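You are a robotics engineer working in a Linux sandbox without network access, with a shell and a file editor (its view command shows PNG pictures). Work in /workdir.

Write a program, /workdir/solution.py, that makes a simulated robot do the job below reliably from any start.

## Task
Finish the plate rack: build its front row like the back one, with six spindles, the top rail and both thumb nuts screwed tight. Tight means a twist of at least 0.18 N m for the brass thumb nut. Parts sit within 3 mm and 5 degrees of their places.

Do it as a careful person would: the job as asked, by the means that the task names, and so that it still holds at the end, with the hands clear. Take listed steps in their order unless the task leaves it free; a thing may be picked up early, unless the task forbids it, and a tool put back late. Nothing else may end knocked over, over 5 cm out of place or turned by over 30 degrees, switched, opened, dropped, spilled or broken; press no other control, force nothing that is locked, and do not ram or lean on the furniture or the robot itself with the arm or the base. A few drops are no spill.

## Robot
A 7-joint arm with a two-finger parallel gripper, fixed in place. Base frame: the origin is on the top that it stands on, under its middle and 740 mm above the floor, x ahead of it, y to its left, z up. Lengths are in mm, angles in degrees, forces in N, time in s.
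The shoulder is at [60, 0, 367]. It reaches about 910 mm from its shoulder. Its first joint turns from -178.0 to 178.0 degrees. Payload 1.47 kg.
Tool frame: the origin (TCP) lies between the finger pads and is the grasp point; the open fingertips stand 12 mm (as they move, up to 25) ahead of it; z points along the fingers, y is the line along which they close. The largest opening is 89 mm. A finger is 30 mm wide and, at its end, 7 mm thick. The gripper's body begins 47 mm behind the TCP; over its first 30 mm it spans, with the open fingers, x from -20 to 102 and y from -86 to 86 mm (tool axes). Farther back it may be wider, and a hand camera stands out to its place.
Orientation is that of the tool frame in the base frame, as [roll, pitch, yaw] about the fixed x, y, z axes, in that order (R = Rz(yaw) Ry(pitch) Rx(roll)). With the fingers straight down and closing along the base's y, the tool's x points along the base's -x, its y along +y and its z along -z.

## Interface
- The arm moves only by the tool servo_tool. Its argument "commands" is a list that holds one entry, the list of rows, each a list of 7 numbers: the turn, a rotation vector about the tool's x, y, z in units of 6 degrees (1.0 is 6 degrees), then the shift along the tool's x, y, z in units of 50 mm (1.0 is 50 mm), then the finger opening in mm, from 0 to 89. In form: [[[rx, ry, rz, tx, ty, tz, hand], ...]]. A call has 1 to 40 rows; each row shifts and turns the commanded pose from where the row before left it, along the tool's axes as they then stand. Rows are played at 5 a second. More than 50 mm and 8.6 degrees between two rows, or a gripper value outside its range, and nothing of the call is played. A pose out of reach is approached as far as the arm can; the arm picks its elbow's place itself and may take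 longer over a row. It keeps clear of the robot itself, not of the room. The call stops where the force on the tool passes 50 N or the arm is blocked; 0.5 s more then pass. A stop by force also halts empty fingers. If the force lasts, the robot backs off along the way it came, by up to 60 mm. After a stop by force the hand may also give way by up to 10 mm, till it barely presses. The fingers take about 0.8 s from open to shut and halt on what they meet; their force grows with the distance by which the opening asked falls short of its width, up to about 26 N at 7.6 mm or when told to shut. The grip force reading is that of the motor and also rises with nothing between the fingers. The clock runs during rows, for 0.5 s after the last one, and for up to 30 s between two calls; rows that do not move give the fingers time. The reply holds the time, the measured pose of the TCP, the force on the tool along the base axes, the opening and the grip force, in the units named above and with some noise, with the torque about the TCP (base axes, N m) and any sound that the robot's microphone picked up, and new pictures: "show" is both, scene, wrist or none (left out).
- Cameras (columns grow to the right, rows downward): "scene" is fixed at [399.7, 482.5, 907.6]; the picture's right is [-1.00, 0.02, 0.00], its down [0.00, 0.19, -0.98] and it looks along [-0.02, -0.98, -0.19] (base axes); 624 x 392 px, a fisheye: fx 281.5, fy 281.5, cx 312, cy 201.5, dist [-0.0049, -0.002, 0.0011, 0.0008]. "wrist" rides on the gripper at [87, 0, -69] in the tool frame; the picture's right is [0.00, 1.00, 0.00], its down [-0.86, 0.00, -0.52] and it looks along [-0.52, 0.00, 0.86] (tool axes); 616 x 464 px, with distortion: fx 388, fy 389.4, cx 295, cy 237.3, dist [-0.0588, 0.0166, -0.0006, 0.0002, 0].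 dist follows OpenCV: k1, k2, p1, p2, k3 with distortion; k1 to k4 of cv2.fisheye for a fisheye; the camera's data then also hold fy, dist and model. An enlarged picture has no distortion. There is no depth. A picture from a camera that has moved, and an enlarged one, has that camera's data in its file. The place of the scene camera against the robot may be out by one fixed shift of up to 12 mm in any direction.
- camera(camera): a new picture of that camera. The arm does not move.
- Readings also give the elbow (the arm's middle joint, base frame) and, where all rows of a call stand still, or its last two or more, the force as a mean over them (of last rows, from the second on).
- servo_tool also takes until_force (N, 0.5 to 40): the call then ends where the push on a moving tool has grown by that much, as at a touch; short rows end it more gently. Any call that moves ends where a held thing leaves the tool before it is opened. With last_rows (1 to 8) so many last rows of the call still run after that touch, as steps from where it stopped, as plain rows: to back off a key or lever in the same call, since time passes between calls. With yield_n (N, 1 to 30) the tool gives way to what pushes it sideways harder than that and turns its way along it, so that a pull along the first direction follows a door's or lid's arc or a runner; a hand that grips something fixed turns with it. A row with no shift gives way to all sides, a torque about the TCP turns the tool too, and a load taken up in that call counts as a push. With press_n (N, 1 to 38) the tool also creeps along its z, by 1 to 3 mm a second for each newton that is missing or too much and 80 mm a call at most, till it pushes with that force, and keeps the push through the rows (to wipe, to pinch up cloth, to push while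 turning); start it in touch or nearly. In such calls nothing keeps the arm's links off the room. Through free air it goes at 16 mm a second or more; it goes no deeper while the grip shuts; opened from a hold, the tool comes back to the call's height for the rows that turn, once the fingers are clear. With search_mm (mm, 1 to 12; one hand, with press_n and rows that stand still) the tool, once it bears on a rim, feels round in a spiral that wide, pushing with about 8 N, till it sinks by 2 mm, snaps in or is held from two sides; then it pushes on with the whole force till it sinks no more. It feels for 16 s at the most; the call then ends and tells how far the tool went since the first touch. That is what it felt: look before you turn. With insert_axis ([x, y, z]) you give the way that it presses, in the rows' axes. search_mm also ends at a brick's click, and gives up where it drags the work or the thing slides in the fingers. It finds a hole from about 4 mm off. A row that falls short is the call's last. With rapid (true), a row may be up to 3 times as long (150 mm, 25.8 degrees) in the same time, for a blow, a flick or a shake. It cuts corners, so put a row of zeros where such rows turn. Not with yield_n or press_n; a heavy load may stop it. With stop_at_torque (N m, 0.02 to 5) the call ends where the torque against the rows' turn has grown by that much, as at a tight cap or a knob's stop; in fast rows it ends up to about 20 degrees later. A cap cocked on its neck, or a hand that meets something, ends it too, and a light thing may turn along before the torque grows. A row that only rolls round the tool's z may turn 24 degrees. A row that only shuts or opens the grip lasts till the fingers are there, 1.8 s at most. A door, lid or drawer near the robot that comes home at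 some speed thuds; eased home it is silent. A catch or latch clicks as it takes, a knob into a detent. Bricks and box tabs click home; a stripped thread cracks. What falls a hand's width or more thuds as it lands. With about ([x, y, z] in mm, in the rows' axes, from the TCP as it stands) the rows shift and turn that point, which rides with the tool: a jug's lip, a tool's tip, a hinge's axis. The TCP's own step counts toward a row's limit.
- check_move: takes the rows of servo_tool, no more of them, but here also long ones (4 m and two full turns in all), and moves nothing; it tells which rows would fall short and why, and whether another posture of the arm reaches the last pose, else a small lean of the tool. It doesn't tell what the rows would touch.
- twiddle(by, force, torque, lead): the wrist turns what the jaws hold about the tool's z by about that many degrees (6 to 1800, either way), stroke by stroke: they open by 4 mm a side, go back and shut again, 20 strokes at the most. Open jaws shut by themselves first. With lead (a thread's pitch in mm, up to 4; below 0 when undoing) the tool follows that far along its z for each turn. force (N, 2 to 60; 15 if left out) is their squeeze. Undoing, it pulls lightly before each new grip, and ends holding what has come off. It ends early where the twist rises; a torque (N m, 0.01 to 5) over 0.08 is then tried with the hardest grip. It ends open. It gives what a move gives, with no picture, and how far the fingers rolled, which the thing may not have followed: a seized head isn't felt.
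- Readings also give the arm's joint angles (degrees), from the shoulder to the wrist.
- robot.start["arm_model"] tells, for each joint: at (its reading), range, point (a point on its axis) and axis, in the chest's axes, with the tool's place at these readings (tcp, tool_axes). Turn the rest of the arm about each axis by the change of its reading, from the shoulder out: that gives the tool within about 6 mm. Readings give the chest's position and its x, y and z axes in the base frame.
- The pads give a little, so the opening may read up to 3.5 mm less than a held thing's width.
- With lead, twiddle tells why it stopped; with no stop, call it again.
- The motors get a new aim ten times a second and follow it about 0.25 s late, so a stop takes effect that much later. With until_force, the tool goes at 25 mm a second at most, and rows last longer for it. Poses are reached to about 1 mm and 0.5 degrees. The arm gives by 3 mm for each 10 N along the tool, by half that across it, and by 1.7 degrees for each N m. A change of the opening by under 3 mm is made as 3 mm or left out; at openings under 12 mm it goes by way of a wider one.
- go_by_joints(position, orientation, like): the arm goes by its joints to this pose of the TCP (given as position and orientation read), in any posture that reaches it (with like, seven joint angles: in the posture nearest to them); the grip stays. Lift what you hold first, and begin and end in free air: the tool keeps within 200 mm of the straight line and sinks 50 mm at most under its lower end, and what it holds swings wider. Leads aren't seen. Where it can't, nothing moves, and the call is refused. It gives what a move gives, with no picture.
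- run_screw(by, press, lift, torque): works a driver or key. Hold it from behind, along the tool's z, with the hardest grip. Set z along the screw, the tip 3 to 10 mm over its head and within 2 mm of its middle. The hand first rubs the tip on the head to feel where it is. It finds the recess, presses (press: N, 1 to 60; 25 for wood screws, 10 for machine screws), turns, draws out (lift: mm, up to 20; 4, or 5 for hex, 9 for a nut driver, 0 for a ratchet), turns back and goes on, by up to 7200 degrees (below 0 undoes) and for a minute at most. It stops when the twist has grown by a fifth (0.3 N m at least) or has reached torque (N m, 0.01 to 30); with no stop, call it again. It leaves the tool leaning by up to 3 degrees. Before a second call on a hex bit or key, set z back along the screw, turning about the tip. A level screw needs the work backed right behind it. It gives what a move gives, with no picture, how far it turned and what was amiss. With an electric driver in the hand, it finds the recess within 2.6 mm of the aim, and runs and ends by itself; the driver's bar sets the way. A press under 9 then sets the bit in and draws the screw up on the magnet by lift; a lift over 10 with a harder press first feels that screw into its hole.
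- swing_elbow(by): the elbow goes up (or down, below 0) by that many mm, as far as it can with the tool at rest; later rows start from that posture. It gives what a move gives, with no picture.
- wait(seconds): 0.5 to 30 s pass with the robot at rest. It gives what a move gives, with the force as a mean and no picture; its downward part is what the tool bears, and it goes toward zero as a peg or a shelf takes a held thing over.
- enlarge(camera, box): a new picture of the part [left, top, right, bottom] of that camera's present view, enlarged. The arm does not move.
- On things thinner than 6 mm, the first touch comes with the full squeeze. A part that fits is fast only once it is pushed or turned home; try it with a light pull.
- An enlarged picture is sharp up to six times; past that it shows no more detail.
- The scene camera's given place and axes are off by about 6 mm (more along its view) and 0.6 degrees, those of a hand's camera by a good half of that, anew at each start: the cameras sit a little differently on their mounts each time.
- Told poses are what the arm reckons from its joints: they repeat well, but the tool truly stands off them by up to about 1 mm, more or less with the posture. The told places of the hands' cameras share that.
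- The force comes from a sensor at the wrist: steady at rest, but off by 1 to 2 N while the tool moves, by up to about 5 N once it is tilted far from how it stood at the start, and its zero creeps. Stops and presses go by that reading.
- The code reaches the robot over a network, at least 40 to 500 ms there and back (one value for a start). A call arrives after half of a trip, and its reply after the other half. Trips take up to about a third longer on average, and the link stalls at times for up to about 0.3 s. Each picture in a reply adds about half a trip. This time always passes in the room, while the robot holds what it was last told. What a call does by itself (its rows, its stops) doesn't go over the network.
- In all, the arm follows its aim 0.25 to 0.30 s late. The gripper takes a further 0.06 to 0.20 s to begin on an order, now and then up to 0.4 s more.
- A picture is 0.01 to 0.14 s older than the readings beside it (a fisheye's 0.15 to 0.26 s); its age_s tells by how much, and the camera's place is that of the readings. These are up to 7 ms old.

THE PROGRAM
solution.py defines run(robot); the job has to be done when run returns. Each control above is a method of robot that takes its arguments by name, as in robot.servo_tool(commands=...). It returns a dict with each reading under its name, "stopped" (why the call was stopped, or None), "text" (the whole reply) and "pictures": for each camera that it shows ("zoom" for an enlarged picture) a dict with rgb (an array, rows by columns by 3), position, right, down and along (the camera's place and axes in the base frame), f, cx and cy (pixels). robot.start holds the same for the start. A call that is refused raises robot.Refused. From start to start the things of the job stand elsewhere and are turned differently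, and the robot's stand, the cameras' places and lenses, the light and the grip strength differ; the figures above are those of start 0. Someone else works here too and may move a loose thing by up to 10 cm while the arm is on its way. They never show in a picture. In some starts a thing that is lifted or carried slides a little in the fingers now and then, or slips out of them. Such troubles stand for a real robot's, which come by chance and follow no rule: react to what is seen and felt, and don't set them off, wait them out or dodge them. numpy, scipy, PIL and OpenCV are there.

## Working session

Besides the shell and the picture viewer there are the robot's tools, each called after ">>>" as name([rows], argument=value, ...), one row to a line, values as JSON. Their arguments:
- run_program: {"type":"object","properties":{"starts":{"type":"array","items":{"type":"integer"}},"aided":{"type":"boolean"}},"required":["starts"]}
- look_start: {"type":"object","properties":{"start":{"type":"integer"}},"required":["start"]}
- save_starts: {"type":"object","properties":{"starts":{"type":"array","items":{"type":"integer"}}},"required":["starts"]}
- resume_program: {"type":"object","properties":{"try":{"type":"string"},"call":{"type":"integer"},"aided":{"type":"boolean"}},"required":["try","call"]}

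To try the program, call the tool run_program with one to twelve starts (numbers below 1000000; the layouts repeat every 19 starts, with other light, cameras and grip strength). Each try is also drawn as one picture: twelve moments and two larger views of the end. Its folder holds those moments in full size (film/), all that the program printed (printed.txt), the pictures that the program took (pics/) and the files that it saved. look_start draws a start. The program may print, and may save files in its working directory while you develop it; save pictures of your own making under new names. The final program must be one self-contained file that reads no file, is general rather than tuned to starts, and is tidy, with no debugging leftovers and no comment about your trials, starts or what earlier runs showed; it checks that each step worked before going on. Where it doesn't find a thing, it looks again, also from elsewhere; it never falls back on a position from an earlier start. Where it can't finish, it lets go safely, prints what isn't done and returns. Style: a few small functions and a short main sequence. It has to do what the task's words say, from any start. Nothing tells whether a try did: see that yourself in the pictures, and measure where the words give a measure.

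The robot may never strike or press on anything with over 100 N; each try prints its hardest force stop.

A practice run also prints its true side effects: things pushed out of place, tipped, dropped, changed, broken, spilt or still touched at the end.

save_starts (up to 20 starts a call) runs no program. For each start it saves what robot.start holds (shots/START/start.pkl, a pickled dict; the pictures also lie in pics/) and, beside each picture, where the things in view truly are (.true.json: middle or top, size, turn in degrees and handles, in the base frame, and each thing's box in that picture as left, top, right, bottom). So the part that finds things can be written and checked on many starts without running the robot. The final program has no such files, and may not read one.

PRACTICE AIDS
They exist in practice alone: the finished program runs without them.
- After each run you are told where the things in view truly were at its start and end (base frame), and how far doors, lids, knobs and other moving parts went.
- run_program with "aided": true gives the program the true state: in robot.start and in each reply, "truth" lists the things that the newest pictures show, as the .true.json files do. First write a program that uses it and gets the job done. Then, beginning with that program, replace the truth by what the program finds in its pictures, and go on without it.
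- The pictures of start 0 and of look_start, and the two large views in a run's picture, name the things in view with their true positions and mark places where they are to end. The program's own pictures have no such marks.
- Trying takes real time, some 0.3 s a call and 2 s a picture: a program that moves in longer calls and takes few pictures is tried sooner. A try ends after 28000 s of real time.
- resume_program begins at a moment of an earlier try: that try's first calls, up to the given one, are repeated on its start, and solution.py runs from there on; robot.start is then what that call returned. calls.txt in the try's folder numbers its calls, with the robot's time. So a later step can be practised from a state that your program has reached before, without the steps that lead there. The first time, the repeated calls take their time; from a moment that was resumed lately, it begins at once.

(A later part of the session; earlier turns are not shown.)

>>> run_program(starts=[262,268,226,229,232,270,271,272], aided=true)

```text
start 262: the program ran to its end; ended at 3270 s after 1662 calls; force stops 0; side effects: none; picture: runs/078_start262/film.png
truly, at the start (base frame, mm): plate rack middle [585.0, 88.0, 231.0], turned 87.0 degrees; maple spindle middle [646.0, -156.0, 220.0], turned 87.0 degrees; maple spindle middle [576.0, -152.0, 220.0], turned 87.0 degrees; maple spindle middle [506.0, -148.0, 220.0], turned 87.0 degrees; maple spindle middle [674.0, 323.0, 220.0], turned 87.0 degrees; maple spindle middle [604.0, 327.0, 220.0], turned 87.0 degrees; maple spindle middle [534.0, 331.0, 220.0], turned 87.0 degrees; walnut top rail middle [740.0, 79.0, 153.0], turned 87.0 degrees; brass thumb nut middle [721.0, -161.0, 142.0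], turned 87.0 degrees; brass thumb nut middle [749.0, 319.0, 142.0], turned 87.0 degrees; plate rack kit board middle [620.0, 86.0, 139.0], turned 87.0 degrees
truly, at the end (base frame, mm): plate rack middle [585.0, 88.0, 231.0], turned 87.0 degrees; maple spindle middle [641.0, 22.0, 224.0], turned 131.0 degrees; maple spindle middle [643.0, 64.0, 224.0], turned 131.0 degrees; maple spindle middle [638.0, -20.0, 224.0], turned 72.0 degrees; maple spindle middle [651.0, 189.0, 224.0], turned 128.0 degrees; maple spindle middle [646.0, 105.0, 224.0], turned 86.0 degrees; maple spindle middle [648.0, 147.0, 224.0], turned 71.0 degrees; walnut top rail middle [645.0, 84.0, 303.0], turned 87.0 degrees; brass thumb nut middle [636.0, -62.0, 320.0], turned 95.0 degrees; brass thumb nut middle [653.0, 231.0, 320.0], turned -20.0 degrees; plate rack kit board middle [620.0, 86.0, 139.0], turned 87.0 degrees
Trouble: the fingers are empty.
Trouble: the hand did not get down to the spindle.
Trouble: the fingers are empty.
Trouble: the thumb nut does not come free.
Trouble: the hand did not get down to the thumb nut.
Trouble: the fingers are empty.
The front row is built and both thumb nuts are tight.
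end 1662 3269.7

start 268: the program ran to its end; ended at 1291 s after 901 calls; force stops 0; side effects: none; picture: runs/078_start268/film.png
truly, at the start (base frame, mm): plate rack middle [358.0, 155.0, 111.0], turned -92.0 degrees; maple spindle middle [292.0, 398.0, 100.0], turned -92.0 degrees; maple spindle middle [362.0, 395.0, 100.0], turned -92.0 degrees; maple spindle middle [432.0, 393.0, 100.0], turned -92.0 degrees; maple spindle middle [275.0, -82.0, 100.0], turned -92.0 degrees; maple spindle middle [344.0, -84.0, 100.0], turned -92.0 degrees; maple spindle middle [414.0, -87.0, 100.0], turned -92.0 degrees; walnut top rail middle [203.0, 161.0, 33.0], turned -92.0 degrees; brass thumb nut middle [217.0, 401.0, 22.0], turned -92.0 degrees; brass thumb nut middle [200.0, -79.0, 22.0], turned -92.0 degrees; plate rack kit board middle [323.0, 157.0, 19.0], turned -92.0 degrees
truly, at the end (base frame, mm): plate rack middle [358.0, 155.0, 111.0], turned -92.0 degrees; maple spindle middle [301.0, 221.0, 104.0], turned -107.0 degrees; maple spindle middle [299.0, 178.0, 104.0], turned -107.0 degrees; maple spindle middle [302.0, 262.0, 104.0], turned -92.0 degrees; maple spindle middle [264.0, 86.0, 46.0], turned -66.0 degrees; maple spindle middle [239.0, -34.0, 20.0], turned -81.0 degrees; maple spindle middle [298.0, 137.0, 104.0], turned -48.0 degrees; walnut top rail middle [203.0, 161.0, 33.0], turned -92.0 degrees; brass thumb nut middle [217.0, 401.0, 22.0], turned -92.0 degrees; brass thumb nut middle [200.0, -79.0, 22.0], turned -92.0 degrees; plate rack kit board middle [323.0, 157.0, 19.0], turned -92.0 degrees
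Trouble: the fingers are empty.
Trouble: the fallen spindle is out of reach.
Trouble: the fingers are empty.
Trouble: the fallen spindle is out of reach.
Trouble: the fallen spindle is out of reach.
Trouble: the fallen spindle is out of reach.
Trouble: the fallen spindle is out of reach.
Trouble: the fallen spindle is out of reach.
Trouble: the fallen spindle is out of reach.
Trouble: the fallen spindle is out of reach.
Trouble: the fallen spindle is out of reach.
Trouble: the fallen spindle is out of reach.
Trouble: the fallen spindle is out of reach.
Stopped, because 10 attempts failed. Not done: spindle 5, spindle 6, checking the spindles, the top rail, putting on the first nut, tightening the first nut, putting on the second nut, tightening the second nut, the last look at the rack.
end 901 1290.5

start 226: the program ran to its end; ended at 1897 s after 1072 calls; force stops 0; side effects: none; picture: runs/078_start226/film.png
truly, at the start (base frame, mm): plate rack middle [414.0, 417.0, 111.0], turned -89.0 degrees; maple spindle middle [335.0, 656.0, 100.0], turned -89.0 degrees; maple spindle middle [405.0, 657.0, 100.0], turned -89.0 degrees; maple spindle middle [475.0, 658.0, 100.0], turned -89.0 degrees; maple spindle middle [343.0, 176.0, 100.0], turned -89.0 degrees; maple spindle middle [413.0, 177.0, 100.0], turned -89.0 degrees; maple spindle middle [483.0, 178.0, 100.0], turned -89.0 degrees; walnut top rail middle [259.0, 415.0, 33.0], turned -89.0 degrees; brass thumb nut middle [276.0, 636.0, 22.0], turned 37.0 degrees; brass thumb nut middle [268.0, 175.0, 22.0], turned -89.0 degrees; plate rack kit board middle [379.0, 417.0, 19.0], turned -89.0 degrees
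truly, at the end (base frame, mm): plate rack middle [414.0, 417.0, 111.0], turned -89.0 degrees; maple spindle middle [352.0, 479.0, 104.0], turned -103.0 degrees; maple spindle middle [353.0, 437.0, 104.0], turned -179.0 degrees; maple spindle middle [352.0, 521.0, 104.0], turned -119.0 degrees; maple spindle middle [355.0, 353.0, 104.0], turned -79.0 degrees; maple spindle middle [354.0, 395.0, 104.0], turned -74.0 degrees; maple spindle middle [355.0, 311.0, 104.0], turned -59.0 degrees; walnut top rail middle [354.0, 416.0, 183.0], turned -89.0 degrees; brass thumb nut middle [351.0, 563.0, 200.0], turned 20.0 degrees; brass thumb nut middle [312.0, 309.0, 27.0], turned -2.0 degrees; plate rack kit board middle [379.0, 417.0, 19.0], turned -89.0 degrees
Trouble: the fingers are empty.
Trouble: the fingers are empty.
Trouble: the fingers are empty.
Trouble: the fallen thumb nut is out of reach.
Trouble: the fallen thumb nut is out of reach.
Trouble: the fallen thumb nut is out of reach.
Trouble: the fallen thumb nut is out of reach.
Trouble: the fallen thumb nut is out of reach.
Trouble: the fallen thumb nut is out of reach.
Trouble: the fallen thumb nut is out of reach.
Stopped, because 10 attempts failed. Not done: putting on the second nut, tightening the second nut, the last look at the rack.
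end 1072 1897.2

start 229: the program ran to its end; ended at 2939 s after 1596 calls; force stops 0; side effects: none; picture: runs/078_start229/film.png
truly, at the start (base frame, mm): plate rack middle [562.0, 88.0, 231.0], turned 91.0 degrees; maple spindle middle [639.0, -152.0, 220.0], turned 91.0 degrees; maple spindle middle [569.0, -152.0, 220.0], turned 91.0 degrees; maple spindle middle [499.0, -153.0, 220.0], turned 91.0 degrees; maple spindle middle [635.0, 328.0, 220.0], turned 91.0 degrees; maple spindle middle [565.0, 328.0, 220.0], turned 91.0 degrees; maple spindle middle [495.0, 327.0, 220.0], turned 91.0 degrees; walnut top rail middle [717.0, 89.0, 153.0], turned 91.0 degrees; brass thumb nut middle [714.0, -151.0, 142.0], turned 91.0 degrees; brass thumb nut middle [710.0, 329.0, 142.0], turned 91.0 degrees
truly, at the end (base frame, mm): plate rack middle [562.0, 87.0, 231.0], turned 90.0 degrees; maple spindle middle [622.0, 25.0, 224.0], turned 133.0 degrees; maple spindle middle [622.0, 67.0, 224.0], turned 135.0 degrees; maple spindle middle [623.0, -17.0, 224.0], turned 77.0 degrees; maple spindle middle [622.0, 151.0, 224.0], turned 86.0 degrees; maple spindle middle [622.0, 109.0, 224.0], turned 90.0 degrees; maple spindle middle [621.0, 193.0, 224.0], turned 90.0 degrees; walnut top rail middle [622.0, 87.0, 303.0], turned 90.0 degrees; brass thumb nut middle [621.0, 235.0, 320.0], turned -48.0 degrees; brass thumb nut middle [623.0, -59.0, 320.0], turned -37.0 degrees; plate rack kit board middle [597.0, 88.0, 139.0], turned 91.0 degrees
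Trouble: the fingers are empty.
Trouble: the fingers are empty.
Trouble: the fingers are empty.
Trouble: the fingers are empty.
Trouble: the fingers are empty.
Trouble: the fingers missed the thumb nut.
Trouble: the fingers missed the thumb nut.
Trouble: the fingers missed the thumb nut.
Trouble: the fingers are empty.
Trouble: the fingers are empty.
Trouble: the fingers are empty.
Trouble: the fingers are empty.
The front row is built and both thumb nuts are tight.
end 1596 2939.0

start 232: the program ran to its end; ended at 4004 s after 2571 calls; force stops 0; side effects: plate nut2 on the floor; picture: runs/078_start232/film.png
truly, at the start (base frame, mm): plate rack middle [583.0, 180.0, 231.0], turned 91.0 degrees; maple spindle middle [661.0, -59.0, 220.0], turned 91.0 degrees; maple spindle middle [591.0, -60.0, 220.0], turned 91.0 degrees; maple spindle middle [521.0, -61.0, 220.0], turned 91.0 degrees; maple spindle middle [655.0, 421.0, 220.0], turned 91.0 degrees; maple spindle middle [585.0, 420.0, 220.0], turned 91.0 degrees; maple spindle middle [515.0, 419.0, 220.0], turned 91.0 degrees; walnut top rail middle [738.0, 182.0, 153.0], turned 91.0 degrees; brass thumb nut middle [736.0, -58.0, 142.0], turned 91.0 degrees; brass thumb nut middle [730.0, 422.0, 142.0], turned 91.0 degrees; cup hinge middle [328.0, -187.0, 142.0], turned 93.0 degrees; cup hinge middle [380.0, -183.0, 142.0], turned 92.0 degrees; cup hinge middle [430.0, -185.0, 142.0], turned 85.0 degrees; cup hinge middle [330.0, -260.0, 142.0], turned 85.0 degrees; cup hinge middle [381.0, -262.0, 142.0], turned 91.0 degrees; cup hinge middle [433.0, -258.0, 142.0], turned 88.0 degrees
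truly, at the end (base frame, mm): plate rack middle [583.0, 179.0, 231.0], turned 91.0 degrees; maple spindle middle [643.0, 117.0, 224.0], turned 121.0 degrees; maple spindle middle [643.0, 159.0, 224.0], turned 121.0 degrees; maple spindle middle [643.0, 75.0, 224.0], turned 75.0 degrees; maple spindle middle [642.0, 243.0, 224.0], turned 87.0 degrees; maple spindle middle [642.0, 201.0, 224.0], turned 76.0 degrees; maple spindle middle [641.0, 285.0, 224.0], turned 76.0 degrees; walnut top rail middle [642.0, 181.0, 303.0], turned 91.0 degrees; brass thumb nut middle [644.0, 33.0, 320.0], turned 86.0 degrees; plate rack kit board middle [618.0, 180.0, 139.0], turned 91.0 degrees; cup hinge middle [380.0, -183.0, 142.0], turned 92.0 degrees; cup hinge middle [430.0, -185.0, 142.0], turned 85.0 degrees; cup hinge middle [328.0, -187.0, 142.0], turned 93.0 degrees
Trouble: the spindle does not go into its place.
Trouble: the fingers are empty.
Trouble: the thumb nut was not found.
Trouble: the thumb nut was not found.
Trouble: the thumb nut was not found.
Trouble: the thumb nut was not found.
Trouble: the thumb nut was not found.
Trouble: the thumb nut was not found.
Trouble: the thumb nut was not found.
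Trouble: the thumb nut was not found.
Trouble: the thumb nut was not found.
Stopped, because 10 attempts failed. Not done: putting on the second nut, tightening the second nut, the last look at the rack.
end 2571 4004.2

start 270: the program ran to its end; ended at 1338 s after 752 calls; force stops 0; side effects: none; picture: runs/078_start270/film.png
truly, at the start (base frame, mm): plate rack middle [583.0, 180.0, 231.0], turned 91.0 degrees; maple spindle middle [661.0, -59.0, 220.0], turned 91.0 degrees; maple spindle middle [591.0, -60.0, 220.0], turned 91.0 degrees; maple spindle middle [521.0, -61.0, 220.0], turned 91.0 degrees; maple spindle middle [655.0, 421.0, 220.0], turned 91.0 degrees; maple spindle middle [585.0, 420.0, 220.0], turned 91.0 degrees; maple spindle middle [515.0, 419.0, 220.0], turned 91.0 degrees; walnut top rail middle [738.0, 182.0, 153.0], turned 91.0 degrees; brass thumb nut middle [736.0, -58.0, 142.0], turned 91.0 degrees; brass thumb nut middle [730.0, 422.0, 142.0], turned 91.0 degrees; plate rack kit board middle [618.0, 180.0, 139.0], turned 91.0 degrees
truly, at the end (base frame, mm): plate rack middle [583.0, 180.0, 231.0], turned 91.0 degrees; maple spindle middle [643.0, 117.0, 224.0], turned 120.0 degrees; maple spindle middle [643.0, 159.0, 224.0], turned 120.0 degrees; maple spindle middle [644.0, 75.0, 224.0], turned 76.0 degrees; maple spindle middle [642.0, 243.0, 224.0], turned 87.0 degrees; maple spindle middle [642.0, 201.0, 224.0], turned 76.0 degrees; maple spindle middle [642.0, 285.0, 224.0], turned 76.0 degrees; walnut top rail middle [643.0, 180.0, 303.0], turned 91.0 degrees; brass thumb nut middle [644.0, 33.0, 320.0], turned 84.0 degrees; brass thumb nut middle [641.0, 327.0, 320.0], turned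 42.0 degrees; plate rack kit board middle [618.0, 180.0, 139.0], turned 91.0 degrees
Trouble: the spindle does not sit in its place.
Trouble: the fingers are empty.
Trouble: the fingers are empty.
The front row is built and both thumb nuts are tight.
end 752 1337.5

start 271: the program ran to its end; ended at 1158 s after 830 calls; force stops 0; side effects: none; picture: runs/078_start271/film.png
truly, at the start (base frame, mm): plate rack middle [401.0, -331.0, 111.0], turned 180.0 degrees; maple spindle middle [641.0, -257.0, 100.0], turned 180.0 degrees; maple spindle middle [641.0, -327.0, 100.0], turned 180.0 degrees; maple spindle middle [641.0, -397.0, 100.0], turned 180.0 degrees; maple spindle middle [161.0, -255.0, 100.0], turned 180.0 degrees; maple spindle middle [161.0, -325.0, 100.0], turned 180.0 degrees; maple spindle middle [161.0, -395.0, 100.0], turned 180.0 degrees; walnut top rail middle [401.0, -176.0, 33.0], turned 180.0 degrees; brass thumb nut middle [641.0, -182.0, 22.0], turned 180.0 degrees; brass thumb nut middle [161.0, -180.0, 22.0], turned 180.0 degrees; plate rack kit board middle [401.0, -296.0, 19.0], turned 180.0 degrees
truly, at the end (base frame, mm): plate rack middle [401.0, -331.0, 111.0], turned 180.0 degrees; maple spindle middle [464.0, -271.0, 104.0], turned 165.0 degrees; maple spindle middle [422.0, -271.0, 104.0], turned 165.0 degrees; maple spindle middle [506.0, -271.0, 104.0], turned 165.0 degrees; maple spindle middle [338.0, -270.0, 104.0], turned -161.0 degrees; maple spindle middle [380.0, -271.0, 104.0], turned -150.0 degrees; maple spindle middle [296.0, -270.0, 104.0], turned -150.0 degrees; walnut top rail middle [401.0, -270.0, 183.0], turned 180.0 degrees; brass thumb nut middle [610.0, -254.0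, 22.0], turned -93.0 degrees; brass thumb nut middle [176.0, -293.0, 22.0], turned -126.0 degrees; plate rack kit board middle [401.0, -296.0, 19.0], turned 180.0 degrees; cup hinge middle [785.0, -570.0, 22.0], turned 175.0 degrees
Trouble: the fingers are empty.
Trouble: the fingers are empty.
Trouble: the fingers are empty.
Trouble: the fingers are empty.
Trouble: the fingers missed the thumb nut.
Trouble: the fingers missed the thumb nut.
Trouble: the fingers missed the thumb nut.
Trouble: the fingers missed the thumb nut.
Trouble: the fingers missed the thumb nut.
Trouble: the fingers missed the thumb nut.
Stopped, because 10 attempts failed. Not done: putting on the first nut, tightening the first nut, putting on the second nut, tightening the second nut, the last look at the rack.
end 830 1157.6

start 272: the program ran to its end; ended at 1649 s after 903 calls; force stops 3, the hardest at 50 N; side effects: none; picture: runs/078_start272/film.png
truly, at the start (base frame, mm): plate rack middle [350.0, 406.0, 111.0], turned -90.0 degrees; maple spindle middle [277.0, 646.0, 100.0], turned -90.0 degrees; maple spindle middle [347.0, 646.0, 100.0], turned -90.0 degrees; maple spindle middle [417.0, 646.0, 100.0], turned -90.0 degrees; maple spindle middle [274.0, 166.0, 100.0], turned -90.0 degrees; maple spindle middle [344.0, 166.0, 100.0], turned -90.0 degrees; maple spindle middle [414.0, 166.0, 100.0], turned -90.0 degrees; walnut top rail middle [195.0, 407.0, 33.0], turned -90.0 degrees; brass thumb nut middle [202.0, 647.0, 22.0], turned -90.0 degrees; brass thumb nut middle [199.0, 167.0, 22.0], turned -90.0 degrees; plate rack kit board middle [315.0, 406.0, 19.0], turned -90.0 degrees
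truly, at the end (base frame, mm): plate rack middle [350.0, 406.0, 111.0], turned -90.0 degrees; maple spindle middle [290.0, 470.0, 104.0], turned -121.0 degrees; maple spindle middle [290.0, 428.0, 104.0], turned -120.0 degrees; maple spindle middle [291.0, 511.0, 104.0], turned -105.0 degrees; maple spindle middle [290.0, 344.0, 104.0], turned -94.0 degrees; maple spindle middle [290.0, 386.0, 104.0], turned -76.0 degrees; maple spindle middle [290.0, 302.0, 104.0], turned -76.0 degrees; walnut top rail middle [290.0, 407.0, 183.0], turned -90.0 degrees; brass thumb nut middle [291.0, 554.0, 200.0], turned -111.0 degrees; brass thumb nut middle [186.0, 606.0, 22.0], turned 34.0 degrees; plate rack kit board middle [315.0, 406.0, 19.0], turned -90.0 degrees
Trouble: the fingers are empty.
Trouble: the arm was stopped: stopped in row 15: the force on the tool passed its limit at 50 N (the readings are from after the stop); the commanded pose is now the measured one.
Trouble: the fallen thumb nut is out of reach.
Trouble: the fallen thumb nut is out of reach.
Trouble: the arm was stopped: stopped in row 14: the force on the tool passed its limit at 50 N (the readings are from after the stop); the commanded pose is now the measured one.
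Trouble: the fallen thumb nut is out of reach.
Trouble: the fallen thumb nut is out of reach.
Trouble: the fallen thumb nut is out of reach.
Trouble: the arm was stopped: stopped in row 14: the force on the tool passed its limit at 50 N (the readings are from after the stop); the commanded pose is now the measured one.
Trouble: the fingers are empty.
Stopped, because 10 attempts failed. Not done: putting on the second nut, tightening the second nut, the last look at the rack.
end 903 1649.1
```

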